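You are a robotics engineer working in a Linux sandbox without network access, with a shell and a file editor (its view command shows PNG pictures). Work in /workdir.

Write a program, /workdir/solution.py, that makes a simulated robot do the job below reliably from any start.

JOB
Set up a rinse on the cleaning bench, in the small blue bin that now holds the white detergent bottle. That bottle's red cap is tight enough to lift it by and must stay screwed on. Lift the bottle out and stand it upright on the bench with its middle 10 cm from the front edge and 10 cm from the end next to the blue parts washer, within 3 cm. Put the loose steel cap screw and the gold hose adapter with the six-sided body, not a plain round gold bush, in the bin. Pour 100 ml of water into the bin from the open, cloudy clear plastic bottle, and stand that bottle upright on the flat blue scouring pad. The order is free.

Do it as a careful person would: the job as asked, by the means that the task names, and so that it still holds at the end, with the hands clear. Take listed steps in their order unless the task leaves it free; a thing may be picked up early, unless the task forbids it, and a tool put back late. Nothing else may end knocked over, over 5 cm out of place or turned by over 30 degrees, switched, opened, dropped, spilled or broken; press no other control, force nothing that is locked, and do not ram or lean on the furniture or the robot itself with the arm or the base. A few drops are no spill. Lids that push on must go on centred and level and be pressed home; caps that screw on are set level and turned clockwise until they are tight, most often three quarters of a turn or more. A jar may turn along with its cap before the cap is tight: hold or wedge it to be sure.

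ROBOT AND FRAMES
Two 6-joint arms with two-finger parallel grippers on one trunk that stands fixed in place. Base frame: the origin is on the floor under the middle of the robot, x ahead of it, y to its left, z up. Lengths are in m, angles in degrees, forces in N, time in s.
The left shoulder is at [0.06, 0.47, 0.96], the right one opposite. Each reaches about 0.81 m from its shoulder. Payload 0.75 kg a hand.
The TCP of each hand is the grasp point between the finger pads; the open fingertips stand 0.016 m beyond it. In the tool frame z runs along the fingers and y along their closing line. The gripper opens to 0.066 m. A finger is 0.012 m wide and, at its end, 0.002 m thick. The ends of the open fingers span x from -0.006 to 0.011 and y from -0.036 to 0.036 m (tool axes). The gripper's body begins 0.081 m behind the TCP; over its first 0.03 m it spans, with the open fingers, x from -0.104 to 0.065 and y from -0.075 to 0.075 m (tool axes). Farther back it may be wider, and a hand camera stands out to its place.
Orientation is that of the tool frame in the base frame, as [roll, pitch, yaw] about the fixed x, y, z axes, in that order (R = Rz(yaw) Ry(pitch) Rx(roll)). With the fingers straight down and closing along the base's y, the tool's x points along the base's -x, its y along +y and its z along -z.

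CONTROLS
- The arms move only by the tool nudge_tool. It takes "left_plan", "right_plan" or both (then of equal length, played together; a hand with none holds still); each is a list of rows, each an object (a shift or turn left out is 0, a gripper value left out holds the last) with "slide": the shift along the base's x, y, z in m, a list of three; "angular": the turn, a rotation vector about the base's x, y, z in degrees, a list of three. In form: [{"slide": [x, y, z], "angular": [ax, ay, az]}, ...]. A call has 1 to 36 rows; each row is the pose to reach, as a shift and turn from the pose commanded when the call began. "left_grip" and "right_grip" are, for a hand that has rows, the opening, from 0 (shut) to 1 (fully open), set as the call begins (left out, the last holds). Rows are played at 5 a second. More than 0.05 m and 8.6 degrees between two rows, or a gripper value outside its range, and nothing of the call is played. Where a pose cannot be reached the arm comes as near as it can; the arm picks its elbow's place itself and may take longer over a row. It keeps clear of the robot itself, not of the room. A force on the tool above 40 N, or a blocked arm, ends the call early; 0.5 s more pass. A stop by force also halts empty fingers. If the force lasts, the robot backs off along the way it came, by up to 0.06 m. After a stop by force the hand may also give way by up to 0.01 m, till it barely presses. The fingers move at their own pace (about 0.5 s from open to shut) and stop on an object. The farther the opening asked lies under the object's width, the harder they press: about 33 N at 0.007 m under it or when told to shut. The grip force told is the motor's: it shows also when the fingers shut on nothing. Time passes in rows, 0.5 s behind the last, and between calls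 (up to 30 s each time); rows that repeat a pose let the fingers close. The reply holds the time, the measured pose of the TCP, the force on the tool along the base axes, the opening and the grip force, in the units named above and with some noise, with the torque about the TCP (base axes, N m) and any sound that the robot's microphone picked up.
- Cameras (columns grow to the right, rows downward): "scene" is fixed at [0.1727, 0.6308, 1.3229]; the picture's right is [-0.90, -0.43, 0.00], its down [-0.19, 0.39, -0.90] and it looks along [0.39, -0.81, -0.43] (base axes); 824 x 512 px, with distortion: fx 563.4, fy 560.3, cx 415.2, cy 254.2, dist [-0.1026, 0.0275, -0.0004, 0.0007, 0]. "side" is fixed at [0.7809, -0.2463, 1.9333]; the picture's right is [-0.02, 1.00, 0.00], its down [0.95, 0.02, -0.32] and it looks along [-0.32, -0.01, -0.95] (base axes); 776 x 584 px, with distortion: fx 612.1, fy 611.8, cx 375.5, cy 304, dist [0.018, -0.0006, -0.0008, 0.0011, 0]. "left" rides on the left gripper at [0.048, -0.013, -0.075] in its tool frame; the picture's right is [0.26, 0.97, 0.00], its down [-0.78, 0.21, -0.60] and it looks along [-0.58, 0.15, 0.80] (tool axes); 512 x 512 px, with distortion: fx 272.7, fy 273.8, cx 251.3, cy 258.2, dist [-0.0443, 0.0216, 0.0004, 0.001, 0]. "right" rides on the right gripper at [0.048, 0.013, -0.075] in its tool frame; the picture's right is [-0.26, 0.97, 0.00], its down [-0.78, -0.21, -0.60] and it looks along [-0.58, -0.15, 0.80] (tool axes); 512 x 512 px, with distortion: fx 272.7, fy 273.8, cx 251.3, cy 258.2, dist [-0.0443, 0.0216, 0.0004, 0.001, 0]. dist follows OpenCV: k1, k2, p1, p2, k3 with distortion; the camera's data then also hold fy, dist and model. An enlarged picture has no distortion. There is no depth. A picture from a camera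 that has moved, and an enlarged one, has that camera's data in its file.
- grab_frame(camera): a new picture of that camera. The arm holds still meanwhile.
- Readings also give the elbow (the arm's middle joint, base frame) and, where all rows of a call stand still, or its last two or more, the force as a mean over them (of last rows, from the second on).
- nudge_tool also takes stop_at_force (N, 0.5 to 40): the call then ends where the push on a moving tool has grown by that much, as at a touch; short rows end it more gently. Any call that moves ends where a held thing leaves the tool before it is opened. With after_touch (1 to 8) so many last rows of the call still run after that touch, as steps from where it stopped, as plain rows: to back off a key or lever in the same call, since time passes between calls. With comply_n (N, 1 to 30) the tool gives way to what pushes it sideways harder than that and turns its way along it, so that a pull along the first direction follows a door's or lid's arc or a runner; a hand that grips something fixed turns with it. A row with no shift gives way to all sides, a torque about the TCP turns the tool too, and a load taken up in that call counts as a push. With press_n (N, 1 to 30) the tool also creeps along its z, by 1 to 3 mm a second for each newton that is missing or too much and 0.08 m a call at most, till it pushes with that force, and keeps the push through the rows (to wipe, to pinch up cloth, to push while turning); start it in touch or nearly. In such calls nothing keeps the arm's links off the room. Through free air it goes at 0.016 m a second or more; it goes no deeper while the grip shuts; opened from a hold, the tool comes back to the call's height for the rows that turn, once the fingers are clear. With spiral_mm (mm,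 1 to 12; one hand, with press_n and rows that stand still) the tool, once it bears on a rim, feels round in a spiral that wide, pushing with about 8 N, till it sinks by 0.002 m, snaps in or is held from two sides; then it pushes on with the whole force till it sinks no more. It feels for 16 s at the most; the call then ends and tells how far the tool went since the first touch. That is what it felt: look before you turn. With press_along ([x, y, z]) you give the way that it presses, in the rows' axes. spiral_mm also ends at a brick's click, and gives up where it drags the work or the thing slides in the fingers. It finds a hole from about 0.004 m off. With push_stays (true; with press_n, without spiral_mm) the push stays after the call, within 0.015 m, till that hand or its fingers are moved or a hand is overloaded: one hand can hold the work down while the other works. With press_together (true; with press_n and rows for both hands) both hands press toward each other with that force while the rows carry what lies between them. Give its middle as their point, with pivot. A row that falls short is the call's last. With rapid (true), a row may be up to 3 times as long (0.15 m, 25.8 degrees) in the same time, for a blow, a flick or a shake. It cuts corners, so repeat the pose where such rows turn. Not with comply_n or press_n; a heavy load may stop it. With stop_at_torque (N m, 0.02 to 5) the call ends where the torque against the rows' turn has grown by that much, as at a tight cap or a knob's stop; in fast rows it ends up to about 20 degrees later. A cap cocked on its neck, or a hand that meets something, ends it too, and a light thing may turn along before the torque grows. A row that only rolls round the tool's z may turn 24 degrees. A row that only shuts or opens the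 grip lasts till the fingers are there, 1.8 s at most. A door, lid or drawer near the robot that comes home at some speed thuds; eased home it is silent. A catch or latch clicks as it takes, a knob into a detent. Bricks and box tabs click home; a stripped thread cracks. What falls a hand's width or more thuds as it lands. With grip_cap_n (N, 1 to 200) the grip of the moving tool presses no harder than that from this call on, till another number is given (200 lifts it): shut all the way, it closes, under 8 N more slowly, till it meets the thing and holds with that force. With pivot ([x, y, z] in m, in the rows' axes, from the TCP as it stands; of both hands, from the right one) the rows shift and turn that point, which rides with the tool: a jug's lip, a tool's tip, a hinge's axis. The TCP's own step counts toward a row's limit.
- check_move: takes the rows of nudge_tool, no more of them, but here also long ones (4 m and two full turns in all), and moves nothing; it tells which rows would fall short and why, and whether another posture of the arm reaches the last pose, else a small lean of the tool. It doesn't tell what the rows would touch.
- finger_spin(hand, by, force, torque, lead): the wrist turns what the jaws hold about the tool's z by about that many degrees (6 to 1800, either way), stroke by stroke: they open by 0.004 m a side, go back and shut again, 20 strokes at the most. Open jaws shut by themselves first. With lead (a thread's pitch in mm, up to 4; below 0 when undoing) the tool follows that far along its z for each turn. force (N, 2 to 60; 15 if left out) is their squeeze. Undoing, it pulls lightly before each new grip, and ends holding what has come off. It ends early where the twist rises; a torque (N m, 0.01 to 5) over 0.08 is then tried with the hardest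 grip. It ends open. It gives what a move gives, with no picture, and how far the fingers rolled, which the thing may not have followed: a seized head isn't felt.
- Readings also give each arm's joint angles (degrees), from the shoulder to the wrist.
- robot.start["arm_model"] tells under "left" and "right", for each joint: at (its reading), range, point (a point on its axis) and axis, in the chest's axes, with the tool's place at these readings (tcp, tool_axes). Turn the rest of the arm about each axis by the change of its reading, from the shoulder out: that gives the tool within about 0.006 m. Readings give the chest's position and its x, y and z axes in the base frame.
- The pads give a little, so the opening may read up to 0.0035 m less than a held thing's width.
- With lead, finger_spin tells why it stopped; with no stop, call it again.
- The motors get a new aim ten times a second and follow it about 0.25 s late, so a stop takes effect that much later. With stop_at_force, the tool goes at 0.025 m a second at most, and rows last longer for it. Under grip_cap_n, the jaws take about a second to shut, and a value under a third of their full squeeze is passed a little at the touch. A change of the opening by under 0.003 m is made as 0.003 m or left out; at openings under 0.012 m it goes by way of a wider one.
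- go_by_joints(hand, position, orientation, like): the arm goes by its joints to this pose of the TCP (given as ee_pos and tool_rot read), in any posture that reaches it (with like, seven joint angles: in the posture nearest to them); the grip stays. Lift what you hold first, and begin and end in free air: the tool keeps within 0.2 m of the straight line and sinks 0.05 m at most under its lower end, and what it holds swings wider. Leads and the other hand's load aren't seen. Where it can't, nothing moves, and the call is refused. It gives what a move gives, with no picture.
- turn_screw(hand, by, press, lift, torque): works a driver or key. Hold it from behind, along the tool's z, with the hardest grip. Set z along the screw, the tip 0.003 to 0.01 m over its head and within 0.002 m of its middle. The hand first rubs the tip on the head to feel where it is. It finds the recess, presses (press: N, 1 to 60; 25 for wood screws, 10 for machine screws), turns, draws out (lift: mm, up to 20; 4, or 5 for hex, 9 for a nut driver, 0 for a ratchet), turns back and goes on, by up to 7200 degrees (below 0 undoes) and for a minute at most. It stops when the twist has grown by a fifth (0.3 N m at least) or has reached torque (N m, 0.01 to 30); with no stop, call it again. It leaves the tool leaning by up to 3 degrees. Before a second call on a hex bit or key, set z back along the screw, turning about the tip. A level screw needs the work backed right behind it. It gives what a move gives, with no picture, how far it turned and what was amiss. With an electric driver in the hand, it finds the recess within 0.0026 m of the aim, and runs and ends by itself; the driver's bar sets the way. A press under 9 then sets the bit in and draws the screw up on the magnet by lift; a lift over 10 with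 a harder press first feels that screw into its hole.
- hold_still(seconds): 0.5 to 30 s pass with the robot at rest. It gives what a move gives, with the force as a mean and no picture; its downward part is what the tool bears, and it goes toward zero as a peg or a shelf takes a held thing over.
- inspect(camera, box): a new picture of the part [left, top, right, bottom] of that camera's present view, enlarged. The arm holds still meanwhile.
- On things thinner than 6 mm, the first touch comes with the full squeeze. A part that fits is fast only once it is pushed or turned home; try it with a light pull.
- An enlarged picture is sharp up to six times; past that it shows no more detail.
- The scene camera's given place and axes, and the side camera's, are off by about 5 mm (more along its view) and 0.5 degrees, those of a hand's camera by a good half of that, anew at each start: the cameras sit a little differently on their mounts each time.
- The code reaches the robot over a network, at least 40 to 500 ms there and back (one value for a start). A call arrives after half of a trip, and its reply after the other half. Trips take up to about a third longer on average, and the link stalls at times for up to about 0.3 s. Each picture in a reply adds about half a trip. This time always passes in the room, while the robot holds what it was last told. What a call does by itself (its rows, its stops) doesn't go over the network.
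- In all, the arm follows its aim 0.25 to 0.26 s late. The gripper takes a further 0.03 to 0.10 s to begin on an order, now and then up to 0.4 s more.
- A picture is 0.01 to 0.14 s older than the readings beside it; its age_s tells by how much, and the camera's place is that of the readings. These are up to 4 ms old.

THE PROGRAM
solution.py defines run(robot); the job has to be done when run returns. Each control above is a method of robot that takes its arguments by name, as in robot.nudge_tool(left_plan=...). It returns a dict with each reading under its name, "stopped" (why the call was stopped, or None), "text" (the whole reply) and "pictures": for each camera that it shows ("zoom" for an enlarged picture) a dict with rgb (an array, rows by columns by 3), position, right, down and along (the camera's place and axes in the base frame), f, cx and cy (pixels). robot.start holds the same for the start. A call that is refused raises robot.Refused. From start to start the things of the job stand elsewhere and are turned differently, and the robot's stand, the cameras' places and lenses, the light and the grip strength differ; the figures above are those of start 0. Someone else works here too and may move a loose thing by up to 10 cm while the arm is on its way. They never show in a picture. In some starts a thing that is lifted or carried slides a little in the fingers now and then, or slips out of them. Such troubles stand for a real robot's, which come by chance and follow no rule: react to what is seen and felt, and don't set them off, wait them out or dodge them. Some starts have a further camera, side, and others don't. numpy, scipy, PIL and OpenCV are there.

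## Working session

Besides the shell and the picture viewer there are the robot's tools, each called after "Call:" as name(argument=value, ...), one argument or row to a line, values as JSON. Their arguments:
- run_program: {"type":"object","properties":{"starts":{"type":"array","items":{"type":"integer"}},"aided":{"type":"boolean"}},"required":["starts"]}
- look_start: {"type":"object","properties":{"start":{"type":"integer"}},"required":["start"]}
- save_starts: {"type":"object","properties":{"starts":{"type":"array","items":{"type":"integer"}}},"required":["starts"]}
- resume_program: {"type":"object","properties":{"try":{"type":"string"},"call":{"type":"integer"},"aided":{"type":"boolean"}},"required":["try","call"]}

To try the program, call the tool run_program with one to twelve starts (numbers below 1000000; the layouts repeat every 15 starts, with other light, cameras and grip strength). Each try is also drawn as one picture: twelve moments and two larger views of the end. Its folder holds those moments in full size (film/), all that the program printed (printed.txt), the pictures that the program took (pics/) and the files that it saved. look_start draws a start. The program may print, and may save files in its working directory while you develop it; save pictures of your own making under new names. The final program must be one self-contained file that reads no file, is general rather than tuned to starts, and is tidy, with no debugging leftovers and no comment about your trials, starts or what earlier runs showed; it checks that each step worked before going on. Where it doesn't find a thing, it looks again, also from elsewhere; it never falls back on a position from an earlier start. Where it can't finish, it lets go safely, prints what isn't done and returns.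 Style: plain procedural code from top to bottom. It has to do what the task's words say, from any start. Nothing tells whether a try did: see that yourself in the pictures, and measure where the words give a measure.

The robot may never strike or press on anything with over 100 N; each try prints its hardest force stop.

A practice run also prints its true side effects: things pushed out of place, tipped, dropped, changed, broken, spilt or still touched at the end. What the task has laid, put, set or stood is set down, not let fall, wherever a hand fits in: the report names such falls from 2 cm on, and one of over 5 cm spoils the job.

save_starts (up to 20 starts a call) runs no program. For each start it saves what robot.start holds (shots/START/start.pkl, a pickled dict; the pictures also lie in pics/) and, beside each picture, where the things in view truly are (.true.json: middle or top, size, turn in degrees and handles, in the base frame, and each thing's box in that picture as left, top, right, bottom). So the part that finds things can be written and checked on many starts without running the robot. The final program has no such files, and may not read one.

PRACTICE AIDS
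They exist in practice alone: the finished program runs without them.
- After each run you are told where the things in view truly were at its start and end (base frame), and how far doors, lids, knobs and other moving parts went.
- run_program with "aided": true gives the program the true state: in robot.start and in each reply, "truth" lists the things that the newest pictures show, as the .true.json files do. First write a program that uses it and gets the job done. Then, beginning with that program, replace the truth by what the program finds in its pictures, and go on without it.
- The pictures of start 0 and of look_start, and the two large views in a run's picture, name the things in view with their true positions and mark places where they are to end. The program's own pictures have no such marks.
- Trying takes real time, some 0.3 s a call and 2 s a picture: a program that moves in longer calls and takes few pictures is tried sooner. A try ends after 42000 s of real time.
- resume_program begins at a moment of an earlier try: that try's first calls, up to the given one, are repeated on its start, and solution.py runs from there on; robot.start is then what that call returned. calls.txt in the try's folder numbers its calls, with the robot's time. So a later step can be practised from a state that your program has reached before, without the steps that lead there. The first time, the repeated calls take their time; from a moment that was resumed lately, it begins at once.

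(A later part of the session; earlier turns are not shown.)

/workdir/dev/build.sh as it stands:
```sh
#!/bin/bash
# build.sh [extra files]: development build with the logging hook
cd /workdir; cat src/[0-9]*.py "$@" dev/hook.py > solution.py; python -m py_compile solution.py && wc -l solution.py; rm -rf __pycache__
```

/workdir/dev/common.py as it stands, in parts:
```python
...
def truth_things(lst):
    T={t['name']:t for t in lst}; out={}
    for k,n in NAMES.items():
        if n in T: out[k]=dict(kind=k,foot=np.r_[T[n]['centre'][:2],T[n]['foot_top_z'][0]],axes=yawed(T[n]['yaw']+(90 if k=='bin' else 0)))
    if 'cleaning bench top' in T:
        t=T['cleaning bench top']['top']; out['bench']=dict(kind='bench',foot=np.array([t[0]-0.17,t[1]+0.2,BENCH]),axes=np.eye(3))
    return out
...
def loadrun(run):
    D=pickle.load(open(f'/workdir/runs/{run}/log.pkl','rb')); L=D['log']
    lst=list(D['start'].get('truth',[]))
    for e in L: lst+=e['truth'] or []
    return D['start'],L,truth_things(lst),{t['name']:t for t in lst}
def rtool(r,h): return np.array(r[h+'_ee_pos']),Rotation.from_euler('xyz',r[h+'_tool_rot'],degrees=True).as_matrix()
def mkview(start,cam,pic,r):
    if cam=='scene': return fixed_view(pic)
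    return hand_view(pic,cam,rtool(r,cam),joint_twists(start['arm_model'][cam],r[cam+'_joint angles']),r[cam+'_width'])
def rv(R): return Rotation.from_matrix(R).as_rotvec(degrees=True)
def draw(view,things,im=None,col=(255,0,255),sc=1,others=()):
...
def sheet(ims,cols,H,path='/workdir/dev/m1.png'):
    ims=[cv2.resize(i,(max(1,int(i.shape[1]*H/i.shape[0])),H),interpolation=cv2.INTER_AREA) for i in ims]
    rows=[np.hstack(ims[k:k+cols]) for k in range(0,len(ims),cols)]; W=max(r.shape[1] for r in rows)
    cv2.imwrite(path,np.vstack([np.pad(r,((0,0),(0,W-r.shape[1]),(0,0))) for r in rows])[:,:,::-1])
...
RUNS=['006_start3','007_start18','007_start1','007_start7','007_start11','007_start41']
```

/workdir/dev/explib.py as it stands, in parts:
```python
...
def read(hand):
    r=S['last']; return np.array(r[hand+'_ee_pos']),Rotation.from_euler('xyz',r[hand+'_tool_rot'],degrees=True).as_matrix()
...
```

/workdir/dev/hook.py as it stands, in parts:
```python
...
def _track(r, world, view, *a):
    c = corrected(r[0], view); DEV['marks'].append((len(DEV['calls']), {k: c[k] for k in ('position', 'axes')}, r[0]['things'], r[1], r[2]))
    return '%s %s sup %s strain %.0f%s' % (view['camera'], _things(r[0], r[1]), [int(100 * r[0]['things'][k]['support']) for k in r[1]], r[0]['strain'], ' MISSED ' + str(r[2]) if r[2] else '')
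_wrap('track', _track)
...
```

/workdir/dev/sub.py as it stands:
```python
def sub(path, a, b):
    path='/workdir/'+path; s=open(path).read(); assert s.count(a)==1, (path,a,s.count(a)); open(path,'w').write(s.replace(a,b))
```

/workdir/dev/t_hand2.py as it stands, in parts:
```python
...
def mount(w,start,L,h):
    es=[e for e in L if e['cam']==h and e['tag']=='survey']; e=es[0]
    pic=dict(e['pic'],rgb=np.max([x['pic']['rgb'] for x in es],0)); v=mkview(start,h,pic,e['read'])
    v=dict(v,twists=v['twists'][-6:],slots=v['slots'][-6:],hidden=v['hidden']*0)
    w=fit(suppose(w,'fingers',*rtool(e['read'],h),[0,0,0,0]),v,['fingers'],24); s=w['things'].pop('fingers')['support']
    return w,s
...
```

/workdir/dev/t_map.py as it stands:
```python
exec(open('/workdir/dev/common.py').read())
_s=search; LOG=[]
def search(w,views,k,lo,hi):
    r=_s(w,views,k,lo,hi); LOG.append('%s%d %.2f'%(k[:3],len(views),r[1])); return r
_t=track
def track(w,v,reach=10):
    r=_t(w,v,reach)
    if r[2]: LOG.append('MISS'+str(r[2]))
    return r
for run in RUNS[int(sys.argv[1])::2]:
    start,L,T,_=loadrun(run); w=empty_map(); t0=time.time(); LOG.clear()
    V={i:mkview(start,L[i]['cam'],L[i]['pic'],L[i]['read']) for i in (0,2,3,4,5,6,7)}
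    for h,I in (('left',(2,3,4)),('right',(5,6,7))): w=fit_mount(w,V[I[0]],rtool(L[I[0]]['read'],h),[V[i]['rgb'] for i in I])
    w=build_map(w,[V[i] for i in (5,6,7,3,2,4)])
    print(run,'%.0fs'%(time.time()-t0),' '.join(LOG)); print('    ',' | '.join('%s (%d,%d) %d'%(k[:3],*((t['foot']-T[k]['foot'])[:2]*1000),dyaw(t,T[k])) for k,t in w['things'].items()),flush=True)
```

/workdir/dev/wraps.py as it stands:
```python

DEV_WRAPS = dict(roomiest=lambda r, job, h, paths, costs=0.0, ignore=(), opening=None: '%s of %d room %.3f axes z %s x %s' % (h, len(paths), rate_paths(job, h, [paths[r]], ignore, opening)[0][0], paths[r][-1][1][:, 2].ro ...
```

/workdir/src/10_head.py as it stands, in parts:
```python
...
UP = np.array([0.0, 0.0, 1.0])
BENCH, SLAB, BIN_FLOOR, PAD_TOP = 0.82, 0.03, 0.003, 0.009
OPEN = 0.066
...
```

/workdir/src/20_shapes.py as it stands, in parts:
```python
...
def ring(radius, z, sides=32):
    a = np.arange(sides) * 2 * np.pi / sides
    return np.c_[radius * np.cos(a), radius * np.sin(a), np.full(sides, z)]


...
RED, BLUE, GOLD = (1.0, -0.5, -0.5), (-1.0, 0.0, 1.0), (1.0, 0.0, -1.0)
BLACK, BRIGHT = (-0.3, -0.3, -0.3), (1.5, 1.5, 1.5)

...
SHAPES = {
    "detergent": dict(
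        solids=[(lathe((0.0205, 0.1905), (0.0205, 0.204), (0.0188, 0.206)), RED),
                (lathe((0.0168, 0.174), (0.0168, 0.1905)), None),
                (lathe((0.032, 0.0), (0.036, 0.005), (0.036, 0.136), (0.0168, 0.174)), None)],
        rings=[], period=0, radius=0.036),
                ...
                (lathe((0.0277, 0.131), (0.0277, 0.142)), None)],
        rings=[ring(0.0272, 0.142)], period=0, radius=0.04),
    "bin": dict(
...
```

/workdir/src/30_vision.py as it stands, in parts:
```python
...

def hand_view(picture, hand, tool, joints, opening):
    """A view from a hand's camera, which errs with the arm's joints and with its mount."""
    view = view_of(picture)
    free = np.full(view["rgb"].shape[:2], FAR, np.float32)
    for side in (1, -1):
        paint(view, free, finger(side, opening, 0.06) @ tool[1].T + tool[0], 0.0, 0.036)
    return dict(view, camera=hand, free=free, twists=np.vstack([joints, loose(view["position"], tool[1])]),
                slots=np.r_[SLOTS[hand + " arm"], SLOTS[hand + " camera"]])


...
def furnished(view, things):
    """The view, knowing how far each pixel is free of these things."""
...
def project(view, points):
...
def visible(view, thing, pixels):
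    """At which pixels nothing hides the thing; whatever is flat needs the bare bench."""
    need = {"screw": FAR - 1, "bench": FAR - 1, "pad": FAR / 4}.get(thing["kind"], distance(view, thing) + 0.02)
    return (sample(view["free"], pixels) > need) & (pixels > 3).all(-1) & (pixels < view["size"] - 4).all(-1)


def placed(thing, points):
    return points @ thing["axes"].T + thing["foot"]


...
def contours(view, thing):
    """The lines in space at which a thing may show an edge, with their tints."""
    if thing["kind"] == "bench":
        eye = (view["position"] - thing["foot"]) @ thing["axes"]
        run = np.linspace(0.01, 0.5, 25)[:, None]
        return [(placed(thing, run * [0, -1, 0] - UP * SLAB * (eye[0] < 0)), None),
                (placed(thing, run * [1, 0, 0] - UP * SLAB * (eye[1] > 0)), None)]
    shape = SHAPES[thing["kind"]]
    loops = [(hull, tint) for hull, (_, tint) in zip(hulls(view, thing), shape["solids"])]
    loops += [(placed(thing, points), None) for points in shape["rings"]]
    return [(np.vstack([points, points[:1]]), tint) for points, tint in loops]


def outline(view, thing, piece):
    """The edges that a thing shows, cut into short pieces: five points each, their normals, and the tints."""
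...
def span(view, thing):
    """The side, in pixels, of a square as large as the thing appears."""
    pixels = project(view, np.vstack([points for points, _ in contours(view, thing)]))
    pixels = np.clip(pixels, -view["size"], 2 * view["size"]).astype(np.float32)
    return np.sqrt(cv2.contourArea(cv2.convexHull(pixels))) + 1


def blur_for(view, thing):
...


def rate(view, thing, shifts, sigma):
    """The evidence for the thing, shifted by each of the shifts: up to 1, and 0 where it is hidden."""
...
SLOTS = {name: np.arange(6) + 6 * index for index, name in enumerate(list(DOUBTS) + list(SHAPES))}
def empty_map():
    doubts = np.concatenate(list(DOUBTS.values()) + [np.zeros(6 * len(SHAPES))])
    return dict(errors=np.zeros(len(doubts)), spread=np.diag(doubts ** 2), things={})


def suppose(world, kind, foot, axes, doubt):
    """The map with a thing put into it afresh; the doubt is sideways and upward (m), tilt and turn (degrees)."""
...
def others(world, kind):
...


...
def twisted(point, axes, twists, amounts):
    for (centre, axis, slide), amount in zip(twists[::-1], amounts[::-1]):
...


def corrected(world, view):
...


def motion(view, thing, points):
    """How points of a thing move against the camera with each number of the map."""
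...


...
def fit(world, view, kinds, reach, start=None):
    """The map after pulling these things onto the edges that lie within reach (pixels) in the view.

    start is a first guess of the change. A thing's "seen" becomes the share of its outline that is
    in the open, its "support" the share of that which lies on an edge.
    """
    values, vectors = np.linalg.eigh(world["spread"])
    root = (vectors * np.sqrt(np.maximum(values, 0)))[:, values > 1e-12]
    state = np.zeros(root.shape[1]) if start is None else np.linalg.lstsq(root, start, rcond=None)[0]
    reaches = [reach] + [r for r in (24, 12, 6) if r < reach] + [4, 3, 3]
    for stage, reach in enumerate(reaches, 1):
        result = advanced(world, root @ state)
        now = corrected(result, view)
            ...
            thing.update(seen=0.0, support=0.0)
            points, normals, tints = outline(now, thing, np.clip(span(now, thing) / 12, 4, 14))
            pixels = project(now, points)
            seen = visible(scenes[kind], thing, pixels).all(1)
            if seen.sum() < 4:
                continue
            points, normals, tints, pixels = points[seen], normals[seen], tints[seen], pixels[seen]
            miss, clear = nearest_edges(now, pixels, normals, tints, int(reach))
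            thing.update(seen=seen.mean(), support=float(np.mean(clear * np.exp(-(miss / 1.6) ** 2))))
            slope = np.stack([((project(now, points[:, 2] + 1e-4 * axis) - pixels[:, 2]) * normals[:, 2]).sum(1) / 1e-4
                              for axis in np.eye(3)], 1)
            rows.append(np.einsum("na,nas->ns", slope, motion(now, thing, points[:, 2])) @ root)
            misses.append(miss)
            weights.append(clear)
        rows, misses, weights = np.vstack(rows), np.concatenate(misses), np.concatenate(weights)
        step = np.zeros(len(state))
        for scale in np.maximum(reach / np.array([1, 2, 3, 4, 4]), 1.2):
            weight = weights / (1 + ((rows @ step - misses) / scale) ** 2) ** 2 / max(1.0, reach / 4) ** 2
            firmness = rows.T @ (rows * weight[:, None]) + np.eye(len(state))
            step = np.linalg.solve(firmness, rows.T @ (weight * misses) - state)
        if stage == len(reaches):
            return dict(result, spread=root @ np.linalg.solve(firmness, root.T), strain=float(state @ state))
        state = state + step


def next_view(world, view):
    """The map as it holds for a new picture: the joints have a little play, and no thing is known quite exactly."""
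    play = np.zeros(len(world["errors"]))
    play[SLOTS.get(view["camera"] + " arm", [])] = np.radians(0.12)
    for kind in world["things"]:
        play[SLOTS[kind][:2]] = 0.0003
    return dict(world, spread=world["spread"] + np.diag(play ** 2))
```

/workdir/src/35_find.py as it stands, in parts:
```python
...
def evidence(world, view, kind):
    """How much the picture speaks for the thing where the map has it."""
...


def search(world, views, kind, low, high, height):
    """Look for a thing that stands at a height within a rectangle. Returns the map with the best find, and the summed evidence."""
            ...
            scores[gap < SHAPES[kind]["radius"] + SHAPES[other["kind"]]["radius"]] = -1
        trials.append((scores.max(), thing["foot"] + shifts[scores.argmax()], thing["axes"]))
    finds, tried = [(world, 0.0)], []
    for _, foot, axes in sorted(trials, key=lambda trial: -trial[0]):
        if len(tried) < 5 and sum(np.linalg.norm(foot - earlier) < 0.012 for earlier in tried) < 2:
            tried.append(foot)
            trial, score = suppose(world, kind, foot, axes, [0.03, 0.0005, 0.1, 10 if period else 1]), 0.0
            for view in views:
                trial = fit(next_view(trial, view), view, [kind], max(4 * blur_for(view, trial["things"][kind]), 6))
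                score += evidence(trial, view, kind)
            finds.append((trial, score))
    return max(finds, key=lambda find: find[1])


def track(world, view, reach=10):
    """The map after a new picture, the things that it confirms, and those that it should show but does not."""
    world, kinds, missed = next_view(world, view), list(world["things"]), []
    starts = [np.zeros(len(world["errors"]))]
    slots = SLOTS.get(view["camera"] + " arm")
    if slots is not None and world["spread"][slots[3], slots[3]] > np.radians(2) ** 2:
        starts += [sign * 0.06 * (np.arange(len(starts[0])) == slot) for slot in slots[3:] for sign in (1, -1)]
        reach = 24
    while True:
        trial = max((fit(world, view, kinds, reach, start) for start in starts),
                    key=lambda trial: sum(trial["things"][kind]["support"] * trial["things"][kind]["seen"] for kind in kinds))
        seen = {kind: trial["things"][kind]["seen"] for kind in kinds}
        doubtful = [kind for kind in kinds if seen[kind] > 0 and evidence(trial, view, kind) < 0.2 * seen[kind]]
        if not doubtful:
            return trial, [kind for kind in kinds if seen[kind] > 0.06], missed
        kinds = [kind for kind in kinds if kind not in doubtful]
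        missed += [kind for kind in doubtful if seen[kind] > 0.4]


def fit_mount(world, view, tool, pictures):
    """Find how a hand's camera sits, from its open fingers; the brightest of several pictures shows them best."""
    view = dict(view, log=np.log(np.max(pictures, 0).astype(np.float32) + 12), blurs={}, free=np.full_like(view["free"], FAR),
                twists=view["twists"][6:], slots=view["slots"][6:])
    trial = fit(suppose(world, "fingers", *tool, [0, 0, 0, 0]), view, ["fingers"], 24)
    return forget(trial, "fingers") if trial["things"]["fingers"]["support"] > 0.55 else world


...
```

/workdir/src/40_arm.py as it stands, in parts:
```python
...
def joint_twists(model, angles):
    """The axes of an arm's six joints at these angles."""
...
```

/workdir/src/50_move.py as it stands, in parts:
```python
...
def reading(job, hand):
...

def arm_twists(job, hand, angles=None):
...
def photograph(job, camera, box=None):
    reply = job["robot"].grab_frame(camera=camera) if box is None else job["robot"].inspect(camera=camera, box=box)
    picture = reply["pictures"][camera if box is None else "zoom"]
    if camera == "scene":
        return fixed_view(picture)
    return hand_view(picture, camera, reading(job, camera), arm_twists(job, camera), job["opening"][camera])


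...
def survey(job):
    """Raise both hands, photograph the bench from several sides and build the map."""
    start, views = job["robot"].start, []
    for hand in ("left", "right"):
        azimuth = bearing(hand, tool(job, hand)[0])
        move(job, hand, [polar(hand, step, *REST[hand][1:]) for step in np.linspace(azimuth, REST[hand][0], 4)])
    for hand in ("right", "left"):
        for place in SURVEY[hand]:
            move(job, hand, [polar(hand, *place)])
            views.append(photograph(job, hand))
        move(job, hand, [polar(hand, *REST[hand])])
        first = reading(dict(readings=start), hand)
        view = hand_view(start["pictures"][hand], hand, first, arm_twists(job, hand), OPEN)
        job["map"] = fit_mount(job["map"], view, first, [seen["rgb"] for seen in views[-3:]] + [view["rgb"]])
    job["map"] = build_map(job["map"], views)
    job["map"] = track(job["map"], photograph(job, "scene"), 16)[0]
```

View /workdir/dev/m1.png

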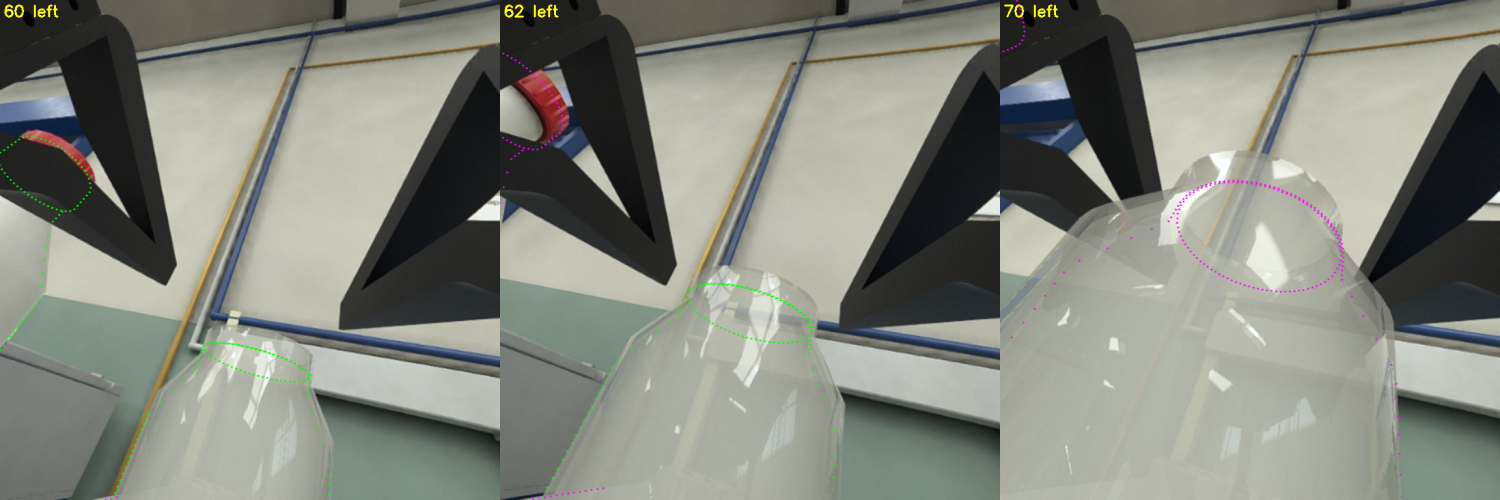

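```bash
cd /workdir; cat >> dev/common.py <<'E'
def loadcalls(run):
    """views of a logged run: {call: (view, readings)}"""
    D=pickle.load(open(glob.glob(f'/workdir/runs/{run}*')[0]+'/calls.pkl','rb'))
    un=lambda p: dict(p,rgb=cv2.imdecode(p['rgb'][1],1))
    start=dict(D['start'],pictures={k:un(p) for k,p in D['start']['pictures'].items()}); r=start; V={}
    for n,(name,kw,rep) in enumerate(D['calls'],1):
        if name in('grab_frame','inspect'): V[n]=(kw['camera'],list(rep['pictures'].values())[0],r,rep.get('truth'))
        else: r=rep
    def get(n):
        cam,pic,r,t=V[n]; return mkview(start,cam,un(pic),r),r,t
    return D,start,V,get
E
cat > dev/t_sag2.py <<'E'
exec(open('/workdir/dev/common.py').read())
D,start,V,get=loadcalls(sys.argv[1])
SHAPES['water bottle']['rings']=[ring(0.0272,0.142),ring(0.0277,0.131)]
w0=empty_map()
for h,I in (('right',(4,6,8)),('left',(11,13,15))):
    v,r,_=get(I[0]); w0=fit_mount(w0,v,rtool(r,h),[get(i)[0]['rgb'] for i in I])
ims=[]
for n in map(int,sys.argv[2:]):
    v,r,t=get(n); h=v['camera']; w=w0
    T=truth_things(t)
    for k,th in T.items():
        if k!='bench': w=suppose(w,k,th['foot'],th['axes'],[0.0005,0.0003,0.1,1])
    sl=SLOTS[h+' arm']; kinds=list(w['things'])
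    best=None
    for d in itertools.product((-.06,-.03,0,.03,.06),(-.04,0,.04),(-.05,0,.05)):
        s=np.zeros(len(w['errors'])); s[sl[3:]]=d
        tr=fit(w,v,kinds,12,s); sc=sum(tr['things'][k]['support']*tr['things'][k]['seen'] for k in kinds)
        if best is None or sc>best[0]: best=(sc,tr)
    tr=best[1]; p=rtool(r,h); tw=joint_twists(start['arm_model'][h],r[h+'_joint angles']); q=twisted(*p,tw,tr['errors'][sl])
    print(n,h,'q',np.round(r[h+'_joint angles'])[[0,1,3,4,5,6]],'err',np.degrees(tr['errors'][sl]).round(1),'sd',np.degrees(np.sqrt(np.diag(tr['spread'])[sl])).round(1),'tcp',((q[0]-p[0])*1000).round(1),rv(q[1]@p[1].T).round(1),'%.2f'%best[0])
    c=corrected(tr,v); ims.append(draw(c,list(tr['things'].values()))[::-1,::-1])
sheet(ims[-6:],3,480)
E
python dev/t_sag2.py 010 4 6 8 20 23 49 11 13 15 58 60 62 70
```

```text
4 right q [ 44. -14.  87.   1.  83.  -1.] err [ 1.4 -0.5  0.3 -2.7 -0.1  1.5] sd [0.4 0.4 0.5 0.5 0.5 0.6] tcp [-0.8 -1.9  0.9] [-1.2 -1.6 -0.8] 3.01
6 right q [54.  5. 75.  1. 81. -1.] err [ 1.1 -0.5  0.7 -2.6 -0.6  1. ] sd [0.3 0.3 0.5 0.4 0.5 0.5] tcp [-0.5 -1.2 -0. ] [-1.  -2.  -0.3] 3.33
8 right q [45. 12. 65.  1. 93. -0.] err [ 1.4 -0.3  0.2 -2.8 -0.2  1.5] sd [0.2 0.3 0.5 0.3 0.5 0.4] tcp [-1.3  0.5  1.2] [-1.5 -1.9 -0.7] 3.02
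20 right q [ 53.  -7. 120. -92.  29. 104.] err [ 0.7 -0.  -0.1 -1.9 -0.8 -0.6] sd [0.7 0.5 0.5 1.7 1.3 1.7] tcp [-4.5  7.9  3.2] [-1.3 -1.4  2.3] 0.12
23 right q [  50.    2.  115. -100.   27.  112.] err [ 0.6  0.2 -0.5 -1.  -1.  -1. ] sd [0.6 0.4 0.4 1.6 1.3 1.4] tcp [-3.7  9.1  2.6] [-1.  -0.8  2.2] 0.14
49 right q [ 68.  26.  76. -60.  23.  69.] err [ 0.8 -0.1  0.1 -1.6 -0.3 -0.3] sd [0.2 0.3 0.5 1.3 0.6 1.5] tcp [-7.6  4.7  2.4] [-0.6 -1.6  1.5] 0.22
11 left q [ 44. -24.  97.   1.  77.  -1.] err [ 1.1 -0.5  0.2 -1.1 -0.1 -1.7] sd [0.6 0.4 0.6 0.6 0.5 0.7] tcp [-3.1 -0.2  1.8] [ 1.  -1.7 -2.3] 3.52
13 left q [ 47. -18.  96.   1.  96.  -1.] err [ 1.1 -0.4  0.5 -0.7 -0.7 -1.6] sd [0.5 0.4 0.6 0.3 0.5 0.6] tcp [-2.1 -1.8 -0.4] [ 0.1 -1.1 -2.6] 3.25
15 left q [ 45. -10.  96.   1.  59.  -1.] err [ 1.2 -0.6  0.5 -1.7 -0.4 -0.9] sd [0.4 0.3 0.5 0.6 0.5 0.7] tcp [-4.1 -1.2  1.3] [ 1.3 -1.9 -1.8] 2.63
58 left q [ 79.  44.  76.  90. -89. -58.] err [ 0.5  0.6 -0.1 -0.5 -1.2 -2.5] sd [0.1 0.4 0.9 0.5 0.4 0.5] tcp [-4.3 -0.2 -1.8] [ 3.2 -0.5  0.2] 0.48
60 left q [ 74.  46.  76.  88. -85. -57.] err [ 0.4  0.2 -1.6  1.9 -0.3 -4.1] sd [0.1 0.4 0.8 0.5 0.4 0.5] tcp [-2.6 -2.2  0.4] [2.3 1.9 0.7] 0.33
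62 left q [ 71.  48.  73.  86. -82. -57.] err [ 0.5  0.3  0.1 -0.2 -1.  -2.2] sd [0.1 0.4 0.7 0.6 0.5 0.5] tcp [-4.2  0.  -0.9] [ 2.7 -0.2  0.3] 0.30
70 left q [ 66.  50.  71.  84. -78. -56.] err [ 0.2  0.3  0.5 -1.6 -1.4  0.8] sd [0.1 0.4 0.8 0.6 0.6 0.6] tcp [-2.7  0.8  1.7] [ 0.6 -1.8  0.1] 0.20
```

View /workdir/dev/m1.png

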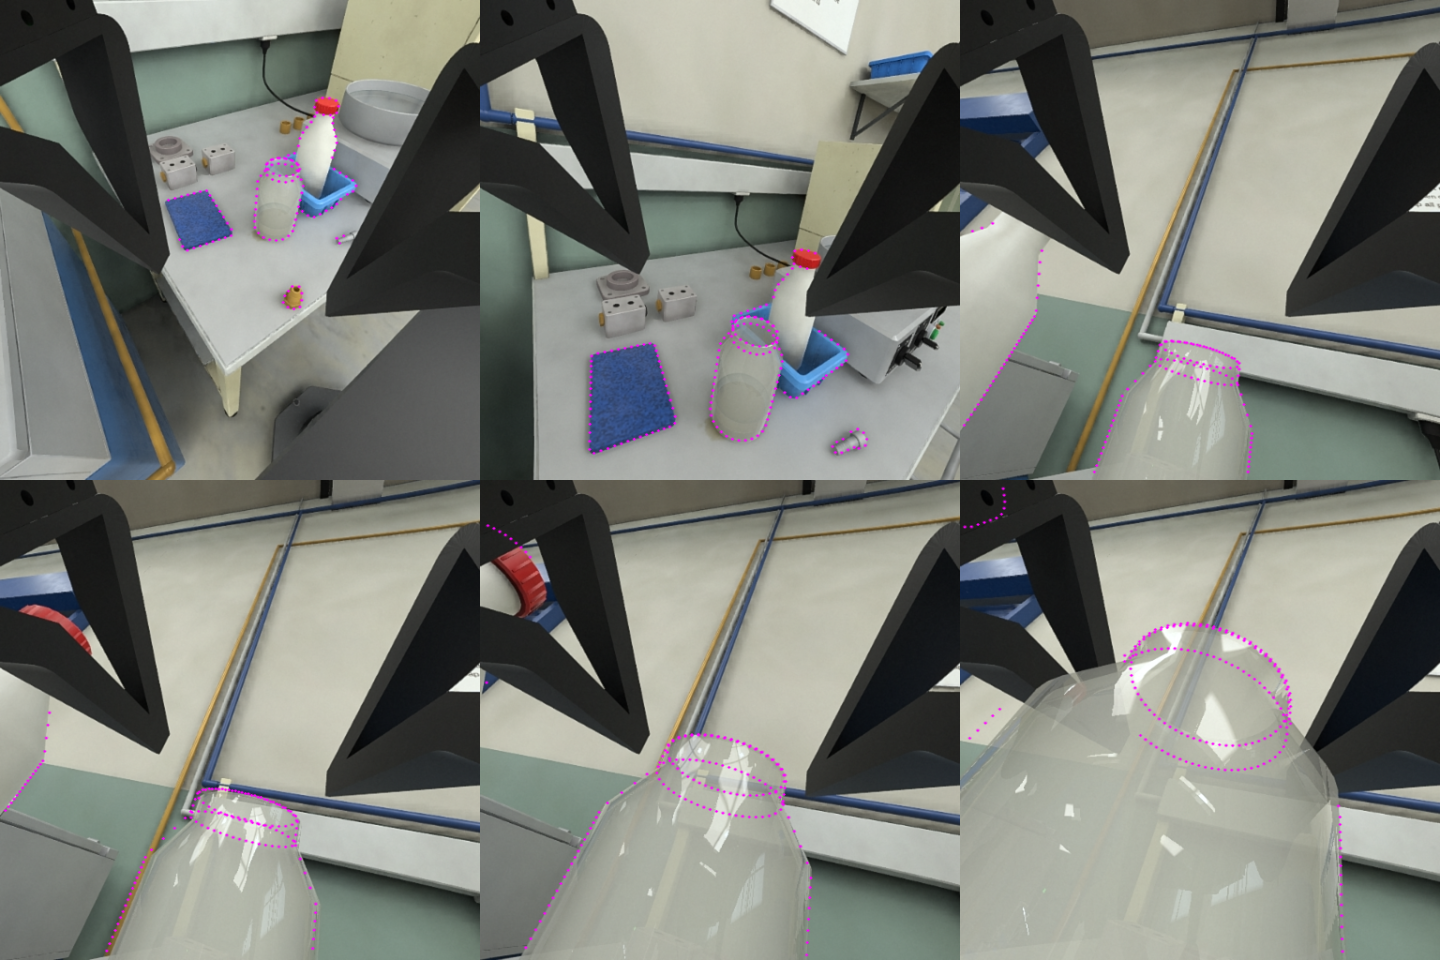

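```bash
cd /workdir; python - <<'E'
exec(open('dev/sub.py').read())
sub('src/20_shapes.py','rings=[ring(0.0272, 0.142)]','rings=[ring(0.0272, 0.142), ring(0.0277, 0.131)]')
sub('src/30_vision.py','''def hand_view(picture, hand, tool, joints, opening):
    """A view from a hand's camera, which errs with the arm's joints and with its mount."""''','''def hand_view(picture, hand, tool, joints, angles, opening):
    """A view from a hand's camera, which errs with the arm's joints and with its mount."""''')
sub('src/30_vision.py','''camera=hand, free=free, twists''','''camera=hand, free=free, angles=np.delete(angles, 2), twists''')
sub('src/30_vision.py','''spread=np.diag(doubts ** 2), things={})''','''spread=np.diag(doubts ** 2), things={}, angles={})''')
sub('src/30_vision.py','''    """The map as it holds for a new picture: the joints have a little play, and no thing is known quite exactly."""
    play = np.zeros(len(world["errors"]))
    play[SLOTS.get(view["camera"] + " arm", [])] = np.radians(0.12)
''','''    """The map as it holds for a new picture: a joint's error changes as it turns, and no thing is known quite exactly."""
    play, camera = np.zeros(len(world["errors"])), view["camera"]
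    if "angles" in view:
        turned = np.abs(view["angles"] - world["angles"].get(camera, view["angles"]))
        play[SLOTS[camera + " arm"]] = np.radians(0.1 + 0.009 * turned)
        world = dict(world, angles={**world["angles"], camera: view["angles"]})
''')
sub('src/30_vision.py','''    start is a first guess of the change. A thing's "seen" becomes the share of its outline that is
    in the open, its "support" the share of that which lies on an edge.''','''    start is a first guess of the change. A thing's "seen" becomes the share of its outline that is in
    the open, its "support" the number of pieces that lie on an edge, and the map's "merit" rates the fit.''')
sub('src/30_vision.py','support=float(np.mean(clear','support=float(np.sum(clear')
sub('src/30_vision.py','''            return dict(result, spread=root @ np.linalg.solve(firmness, root.T), strain=float(state @ state))''','''            merit = sum(result["things"][kind]["support"] for kind in kinds) - state @ state / 2
            return dict(result, spread=root @ np.linalg.solve(firmness, root.T), merit=merit)''')
s=open('src/35_find.py').read(); i=s.index('def track('); j=s.index('def fit_mount')
s=s[:i]+'''def first_guesses(world, view):
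    """Changes of the map that spread the largest thing over where it may appear, and their spacing in pixels."""
    now, shown = corrected(world, view), []
    for thing in world["things"].values():
        points = outline(now, thing, 12)[0][:, 2]
        shown.append((points[visible(now, thing, project(now, points)[None])[0]], thing))
    points, thing = max(shown, key=lambda item: len(item[0]), default=([], None))
    if len(points) < 3:
        return [None], 8
    middle = points.mean(0)
    slope = (project(now, middle + 1e-4 * np.eye(3)) - project(now, middle)).T / 1e-4 @ motion(now, thing, middle[None])[0]
    doubt = slope @ world["spread"] @ slope.T
    step = max(8.0, 1.1 * np.sqrt(np.linalg.eigvalsh(doubt)[-1]))
    offsets = step * np.array(list(itertools.product(range(-2, 3), repeat=2)))
    pulls = offsets @ np.linalg.inv(doubt)
    return pulls[(pulls * offsets).sum(1) < 8] @ slope @ world["spread"], step


def track(world, view):
    """The map after a new picture, the things that it confirms, and those that it should show but does not."""
    world, kinds, missed = next_view(world, view), list(world["things"]), []
    starts, step = first_guesses(world, view)
    while True:
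        trial = max((fit(world, view, kinds, 1.2 * step, start) for start in starts), key=lambda trial: trial["merit"])
        seen = {kind: trial["things"][kind]["seen"] for kind in kinds}
        doubtful = [kind for kind in kinds if seen[kind] > 0 and evidence(trial, view, kind) < 0.2 * seen[kind]]
        if not doubtful:
            return trial, [kind for kind in kinds if trial["things"][kind]["support"] > 5], missed
        kinds = [kind for kind in kinds if kind not in doubtful]
        missed += [kind for kind in doubtful if seen[kind] > 0.4]


'''+s[j:]
open('src/35_find.py','w').write(s)
sub('src/35_find.py','''if trial["things"]["fingers"]["support"] > 0.55 else world''','''if trial["things"]["fingers"]["support"] > 5 else world''')
sub('src/50_move.py','''photograph(job, "scene"), 16)[0]''','''photograph(job, "scene"))[0]''')
sub('src/50_move.py','''    return hand_view(picture, camera, reading(job, camera), arm_twists(job, camera), job["opening"][camera])''','''    return hand_view(picture, camera, reading(job, camera), arm_twists(job, camera),
                     job["readings"][camera + "_joint angles"], job["opening"][camera])''')
sub('src/50_move.py','''first, arm_twists(job, hand), OPEN)''','''first, arm_twists(job, hand), start[hand + "_joint angles"], OPEN)''')
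sub('dev/common.py',"r[cam+'_joint angles']),r[cam+'_width'])","r[cam+'_joint angles']),r[cam+'_joint angles'],r[cam+'_width'])")
sub('dev/hook.py',"[int(100 * r[0]['things'][k]['support']) for k in r[1]], r[0]['strain']","[int(r[0]['things'][k]['support']) for k in r[1]], sum(r[0]['things'][k]['support'] for k in r[1]) * 2 - 2 * r[0]['merit']")
sub('dev/t_map.py',"def search(w,views,k,lo,hi):\n    r=_s(w,views,k,lo,hi)","def search(w,views,k,*a):\n    r=_s(w,views,k,*a)")
sub('dev/t_map.py',"def track(w,v,reach=10):\n    r=_t(w,v,reach)","def track(w,v):\n    r=_t(w,v)")
E
cat > dev/t_fm.py <<'E'
exec(open('/workdir/dev/common.py').read())
_f=fit
def fit(*a):
    r=_f(*a); t=r['things']['fingers']; n=len(outline(corrected(r,a[1]),t,np.clip(span(a[1],t)/12,4,14))[0]); print('%.1f/%d'%(t['support'],n),end=' '); return r
for run in RUNS:
    start,L,T,_=loadrun(run); w=empty_map()
    V={i:mkview(start,L[i]['cam'],L[i]['pic'],L[i]['read']) for i in (0,2,3,4,5,6,7)}
    for h,I in (('left',(2,3,4)),('right',(5,6,7))): w=fit_mount(w,V[I[0]],rtool(L[I[0]]['read'],h),[V[i]['rgb'] for i in I])
E
python dev/t_fm.py; (python dev/t_map.py 0 & python dev/t_map.py 1; wait)
```

```text
16.7/19 17.8/18 16.5/20 16.8/18 16.7/19 16.9/18 16.8/20 16.7/18 17.1/19 16.8/19 16.5/18 14.2/19 006_start3 34s det1 0.82 bin1 0.68 ada1 0.70 pad1 0.28 pad1 0.48 pad1 0.31 pad1 0.91 ben6 2.29 wat6 2.24 scr6 2.20
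     det (4,-2) 0 | bin (4,-1) 0 | ada (5,0) 0 | pad (8,0) 0 | ben (5,1) 0 | wat (6,0) 0 | scr (4,1) 4
007_start18 34s det1 0.83 bin1 0.64 ada1 0.72 pad1 0.29 pad1 0.47 pad1 0.32 pad1 0.91 ben6 2.19 wat6 2.12 scr6 1.29
     det (4,-1) 0 | bin (4,0) 0 | ada (5,1) -3 | pad (7,0) 0 | ben (4,1) 0 | wat (3,1) 0 | scr (2,5) 4
007_start7 33s det1 0.87 bin1 0.74 ada1 0.77 pad1 0.28 pad1 0.37 pad1 0.30 pad1 0.88 ben6 2.34 wat6 2.03 scr6 1.76
     det (4,1) 0 | bin (5,2) 0 | ada (6,3) 2 | pad (10,1) 0 | ben (8,89) 0 | wat (5,0) 0 | scr (2,2) -4
007_start1 43s det1 0.79 bin1 0.50 ada1 0.70 pad1 0.36 bin1 0.44 pad1 0.23 bin1 0.36 pad1 0.37 bin1 0.67 pad1 0.43 pad1 0.40 pad1 0.63 ben6 3.41 wat6 2.30 scr6 1.53
     det (0,1) 0 | ada (0,1) -4 | bin (-1,2) 0 | pad (3,1) 0 | ben (-3,1) 0 | wat (-2,1) 0 | scr (-3,0) -3
007_start41 34s det1 0.79 bin1 0.70 ada1 0.75 pad1 0.44 pad1 0.23 pad1 0.49 pad1 0.68 ben6 2.30 wat6 2.59 scr6 1.63
     det (1,-3) 0 | bin (2,-3) 0 | ada (4,-1) 0 | pad (7,-4) -1 | ben (4,0) 0 | wat (2,0) 0 | scr (-1,2) -8
007_start11 31s det1 0.81 bin1 0.68 ada1 0.74 pad1 0.44 pad1 0.24 pad1 0.52 ben6 2.26 wat6 2.54 scr6 1.19
     det (1,-4) 0 | bin (1,-3) 0 | ada (2,-1) 1 | pad (6,-3) -1 | ben (3,-10) 0 | wat (1,-2) 0 | scr (-1,0) -9
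```

```bash
cd /workdir; cat > dev/t_ben.py <<'E'
exec(open('/workdir/dev/common.py').read())
ims=[]
for run in sys.argv[1:]:
    start,L,T,_=loadrun(run); w=empty_map()
    V={i:mkview(start,L[i]['cam'],L[i]['pic'],L[i]['read']) for i in (0,2,3,4,5,6,7)}
    for h,I in (('left',(2,3,4)),('right',(5,6,7))): w=fit_mount(w,V[I[0]],rtool(L[I[0]]['read'],h),[V[i]['rgb'] for i in I])
    views=[V[i] for i in (5,6,7,3,2,4)]
    for k,t in T.items():
        if k in('detergent','bin','adapter','pad'): w=suppose(w,k,t['foot'],t['axes'],[.002,.0005,.1,2])
    for v in views: w=track(w,v)[0]
    cams=[furnished(corrected(w,v),others(w,'bench')) for v in views]
    dy=np.arange(-0.14,0.141,0.002)
    S=np.array([rate(c,T['bench'],dy[:,None]*[0,1,0],2.0) for c in cams])
    tot=S.sum(0); pk=[i for i in range(1,len(dy)-1) if tot[i]>tot[i-1] and tot[i]>=tot[i+1]]
    for i in sorted(pk,key=lambda i:-tot[i])[:4]: print(run,'%.0f'%(dy[i]*1000),'%.2f'%tot[i],S[:,i].round(2))
    if not ims: ims=[draw(c,[T['bench']])[::-1,::-1] for c in cams]
sheet(ims,3,480)
E
python dev/t_ben.py 007_start7 007_start11 007_start1 006_start3
```

```text
007_start7 2 2.42 [0.48 0.39 0.45 0.55 0.45 0.1 ]
007_start7 96 2.36 [0.61 0.52 0.56 0.22 0.45 0.  ]
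007_start7 102 2.35 [0.53 0.51 0.53 0.29 0.49 0.  ]
007_start7 -8 2.32 [0.49 0.4  0.45 0.5  0.44 0.04]
007_start11 0 2.40 [0.42 0.3  0.39 0.66 0.48 0.16]
007_start11 -8 2.26 [0.46 0.27 0.33 0.6  0.43 0.17]
007_start11 118 1.96 [0.41 0.36 0.39 0.3  0.48 0.02]
007_start11 122 1.93 [0.41 0.31 0.38 0.31 0.5  0.02]
007_start1 0 3.38 [0.61 0.52 0.59 0.84 0.54 0.27]
007_start1 4 3.36 [0.6  0.56 0.59 0.81 0.54 0.26]
007_start1 98 2.97 [0.63 0.73 0.6  0.5  0.46 0.04]
007_start1 102 2.96 [0.62 0.76 0.59 0.47 0.48 0.04]
006_start3 -6 2.36 [0.5  0.37 0.42 0.56 0.4  0.1 ]
006_start3 2 2.34 [0.49 0.4  0.37 0.51 0.43 0.14]
006_start3 6 2.33 [0.51 0.38 0.4  0.51 0.42 0.11]
006_start3 106 2.17 [0.46 0.49 0.47 0.25 0.5  0.  ]
```

View /workdir/dev/m1.png

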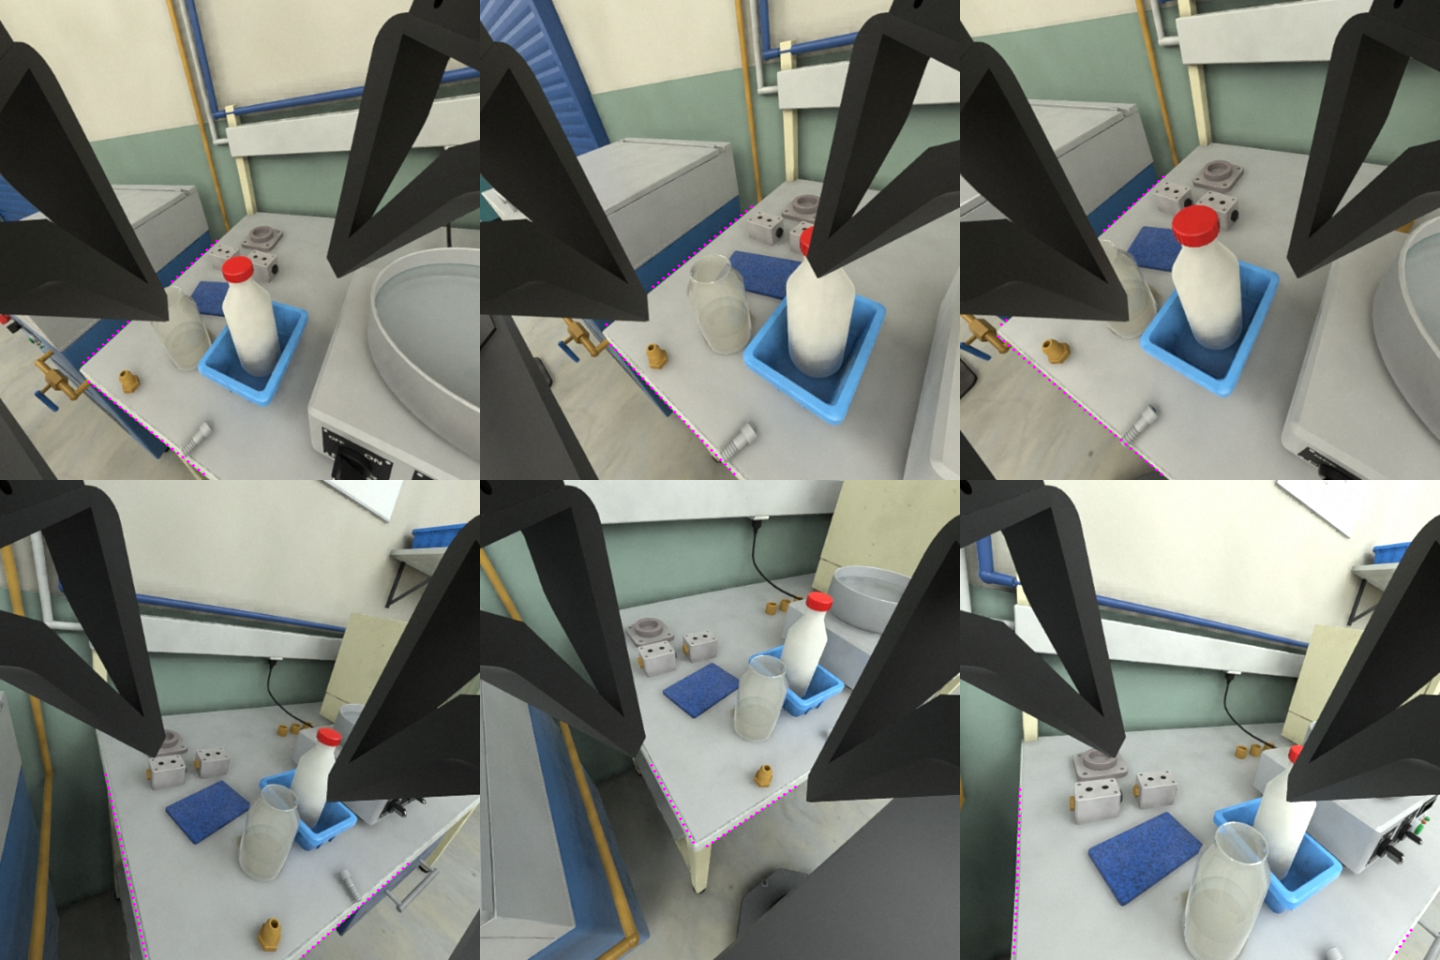

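```bash
cd /workdir; python - <<'E'
exec(open('dev/sub.py').read())
sub('src/30_vision.py','''(placed(thing, run * [1, 0, 0] - UP * SLAB * (eye[1] > 0)), None)]''','''(placed(thing, run * [1, 0, 0] - UP * SLAB * (eye[1] > 0)), PALE)]''')
sub('src/20_shapes.py','BLACK, BRIGHT = (-0.3, -0.3, -0.3), (1.5, 1.5, 1.5)','BLACK, PALE, BRIGHT = (-0.3, -0.3, -0.3), (0.4, 0.1, 0.0), (1.5, 1.5, 1.5)')
sub('src/35_find.py','''                trial = fit(next_view(trial, view), view, [kind], max(4 * blur_for(view, trial["things"][kind]), 6))
''','''                trial = fit(next_view(trial, view), view, list(trial["things"]), max(4 * blur_for(view, trial["things"][kind]), 6))
''')
E
python dev/t_ben.py 007_start7 007_start11 007_start1 006_start3
```

```text
007_start7 2 2.35 [0.49 0.42 0.43 0.54 0.35 0.13]
007_start7 118 1.10 [0.14 0.13 0.21 0.2  0.41 0.  ]
007_start7 136 0.40 [ 0.18  0.17  0.21 -0.04 -0.12  0.  ]
007_start7 96 0.37 [ 0.13  0.14  0.2  -0.04 -0.06  0.  ]
007_start11 4 2.15 [0.46 0.36 0.27 0.54 0.36 0.17]
007_start11 132 1.06 [0.12 0.13 0.2  0.21 0.39 0.01]
007_start11 52 0.55 [ 0.07  0.07  0.12  0.08  0.24 -0.03]
007_start11 24 0.45 [ 0.08  0.04  0.17  0.08  0.11 -0.03]
007_start1 0 2.81 [0.43 0.51 0.43 0.74 0.4  0.3 ]
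007_start1 118 1.49 [0.24 0.25 0.2  0.33 0.44 0.02]
007_start1 20 1.22 [ 0.23  0.13  0.21  0.43  0.25 -0.03]
007_start1 60 0.85 [ 0.28  0.25  0.25  0.    0.09 -0.02]
006_start3 4 2.29 [0.54 0.43 0.33 0.48 0.37 0.14]
006_start3 118 1.16 [0.15 0.16 0.18 0.19 0.48 0.  ]
006_start3 98 0.43 [ 0.14  0.15  0.17 -0.02 -0.01  0.01]
006_start3 106 0.39 [ 0.14  0.16  0.19 -0.02 -0.09  0.  ]
```

```bash
cd /workdir; sed -i 's/\["fingers"\]\["support"\] > 5 else/["fingers"]["support"] > 10 else/' src/35_find.py; (python dev/t_map.py 0 & python dev/t_map.py 1; wait) | cut -c1-170; dev/build.sh dev/wraps.py dev/x_water.py
```

```text
007_start18 38s det1 0.83 bin1 0.64 ada1 0.71 pad1 0.28 pad1 0.48 pad1 0.31 pad1 0.91 ben6 2.38 wat6 2.04 scr6 0.46
     det (3,0) 0 | bin (3,0) 0 | ada (3,2) -2 | pad (5,2) 0 | ben (152,3) 0 | wat (4,0) 0
006_start3 39s det1 0.82 bin1 0.68 ada1 0.70 pad1 0.28 pad1 0.49 pad1 0.31 pad1 0.91 ben6 2.21 wat6 2.20 scr6 2.31
     det (3,-1) 0 | bin (2,-1) 0 | ada (2,1) 0 | pad (5,1) 0 | ben (2,2) 0 | wat (4,0) 0 | scr (0,-1) 5
007_start7 41s det1 0.87 bin1 0.74 ada1 0.77 pad1 0.27 pad1 0.36 pad1 0.30 pad1 0.88 ben6 2.41 wat6 1.32 scr6 2.12
     det (2,1) 0 | bin (2,1) 0 | ada (4,3) 2 | pad (6,1) 0 | ben (3,4) 0 | wat (3,1) 0 | scr (0,4) -2
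007_start1 45s det1 0.79 bin1 0.50 ada1 0.70 pad1 0.36 pad1 0.22 pad1 0.37 pad1 0.43 pad1 0.40 pad1 0.62 ben6 2.78 wat6 2.30 scr6 1.65
     det (-1,3) 0 | bin (-2,4) 0 | ada (-2,3) -2 | pad (-1,6) 0 | ben (-6,5) 0 | wat (-1,5) 0 | scr (-1,3) -2
007_start41 42s det1 0.79 bin1 0.70 ada1 0.75 pad1 0.44 pad1 0.23 pad1 0.49 pad1 0.67 ben6 2.03 wat6 2.57 scr6 2.46
     det (0,-2) 0 | bin (0,-2) 0 | ada (0,0) 1 | pad (2,-2) 0 | ben (1,1) 0 | wat (1,-1) 0 | scr (0,2) -1
007_start11 42s det1 0.81 bin1 0.69 ada1 0.74 pad1 0.44 pad1 0.23 pad1 0.51 ben6 2.28 wat6 2.54 scr6 1.70
     det (-2,-3) 0 | bin (-2,-2) 0 | ada (-1,0) 1 | pad (0,-1) -1 | ben (0,2) 0 | wat (0,-1) 0 | scr (-4,1) -9
1166 solution.py
```

Call:
run_program(
  starts=[3],
  aided=true,
)

```text
start 3: the program ran to its end; ended at 133 s after 76 calls; force stops 0; side effects: none; picture: runs/011_start3/film.png
truly, at the start (base frame, m): detergent bottle middle [0.5, -0.109, 0.918], turned 90.0 degrees; cleaning bench top top [0.46, 0.05, 0.82], turned -90.0 degrees; hose adapter middle [0.314, 0.105, 0.839], turned -53.0 degrees; parts bin middle [0.5, -0.109, 0.85], turned 90.0 degrees; kit screw middle [0.35, -0.076, 0.829], turned 76.0 degrees; catch bottle middle [0.46, 0.021, 0.891], turned 90.0 degrees; scouring pad middle [0.571, 0.138, 0.825], turned -10.0 degrees; detergent bottle cap middle [0.5, -0.109, 1.021], turned 90.0 degrees; ultrasonic bath power switch middle [0.357, -0.25, 0.88], turned to -0.0 degrees (shut 0.0, open 90.0); ultrasonic bath time dial middle [0.357, -0.34, 0.88], turned to -0.0 degrees (shut 0.0, open 120.0); ultrasonic bath start button middle [0.36, -0.41, 0.868], slid to -0.0 (shut 0.0, open 0.004)
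truly, at the end (base frame, m): detergent bottle middle [0.388, 0.151, 0.915], turned 113.0 degrees; cleaning bench top top [0.46, 0.05, 0.82], turned -90.0 degrees; hose adapter middle [0.314, 0.105, 0.839], turned -53.0 degrees; parts bin middle [0.5, -0.109, 0.85], turned 90.0 degrees; kit screw middle [0.35, -0.076, 0.829], turned 76.0 degrees; catch bottle middle [0.46, 0.021, 0.891], turned 90.0 degrees; scouring pad middle [0.571, 0.138, 0.825], turned -10.0 degrees; detergent bottle cap middle [0.388, 0.151, 1.018], turned 113.0 degrees; oily valve block middle [0.71, -0.003, 0.845], turned -95.0 degrees; oily valve block middle [0.711, 0.107, 0.845], turned -94.0 degrees; ultrasonic bath time dial middle [0.357, -0.34, 0.88], turned to -0.0 degrees (shut 0.0, open 120.0); ultrasonic bath power switch middle [0.357, -0.25, 0.88], turned to -0.0 degrees (shut 0.0, open 90.0); ultrasonic bath start button middle [0.36, -0.41, 0.868], slid to -0.0 (shut 0.0, open 0.004); oily bearing cover middle [0.85, 0.071, 0.836], turned -90.0 degrees; cleaning bench clean rag drawer middle [0.448, -0.3, 0.696], slid to -0.0 (shut 0.0, open 0.336); drying oven power switch middle [0.477, -0.62, 0.882], turned to -0.0 degrees (shut 0.0, open 90.0)
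truly, parts that move: ultrasonic bath power switch turns from 0 (shut) to 90 (open) degrees: -0 at the start, -0 to -0 on the way, -0 at the end; ultrasonic bath time dial turns from 0 (shut) to 120 (open) degrees: -0 at the start, -0 to -0 on the way, -0 at the end; ultrasonic bath start button slides from 0 (shut) to 4 (open) mm: -0 at the start, -0 to -0 on the way, -0 at the end; drying oven power switch turns from 0 (shut) to 90 (open) degrees: -0 at the start, -0 to -0 on the way, -0 at the end; cleaning bench clean rag drawer slides from 0 (shut) to 336 (open) mm: -0 at the start, -0 to -0 on the way, -0 at the end
Traceback (most recent call last):
  File "solution.py", line 1162, in run
    try: _run(p)
         ~~~~^^^
  File "solution.py", line 1084, in run
    take_water_bottle(job)
    ~~~~~~~~~~~~~~~~~^^^^^
  File "solution.py", line 1042, in take_water_bottle
    raise RuntimeError("no hold")
RuntimeError: no hold
```

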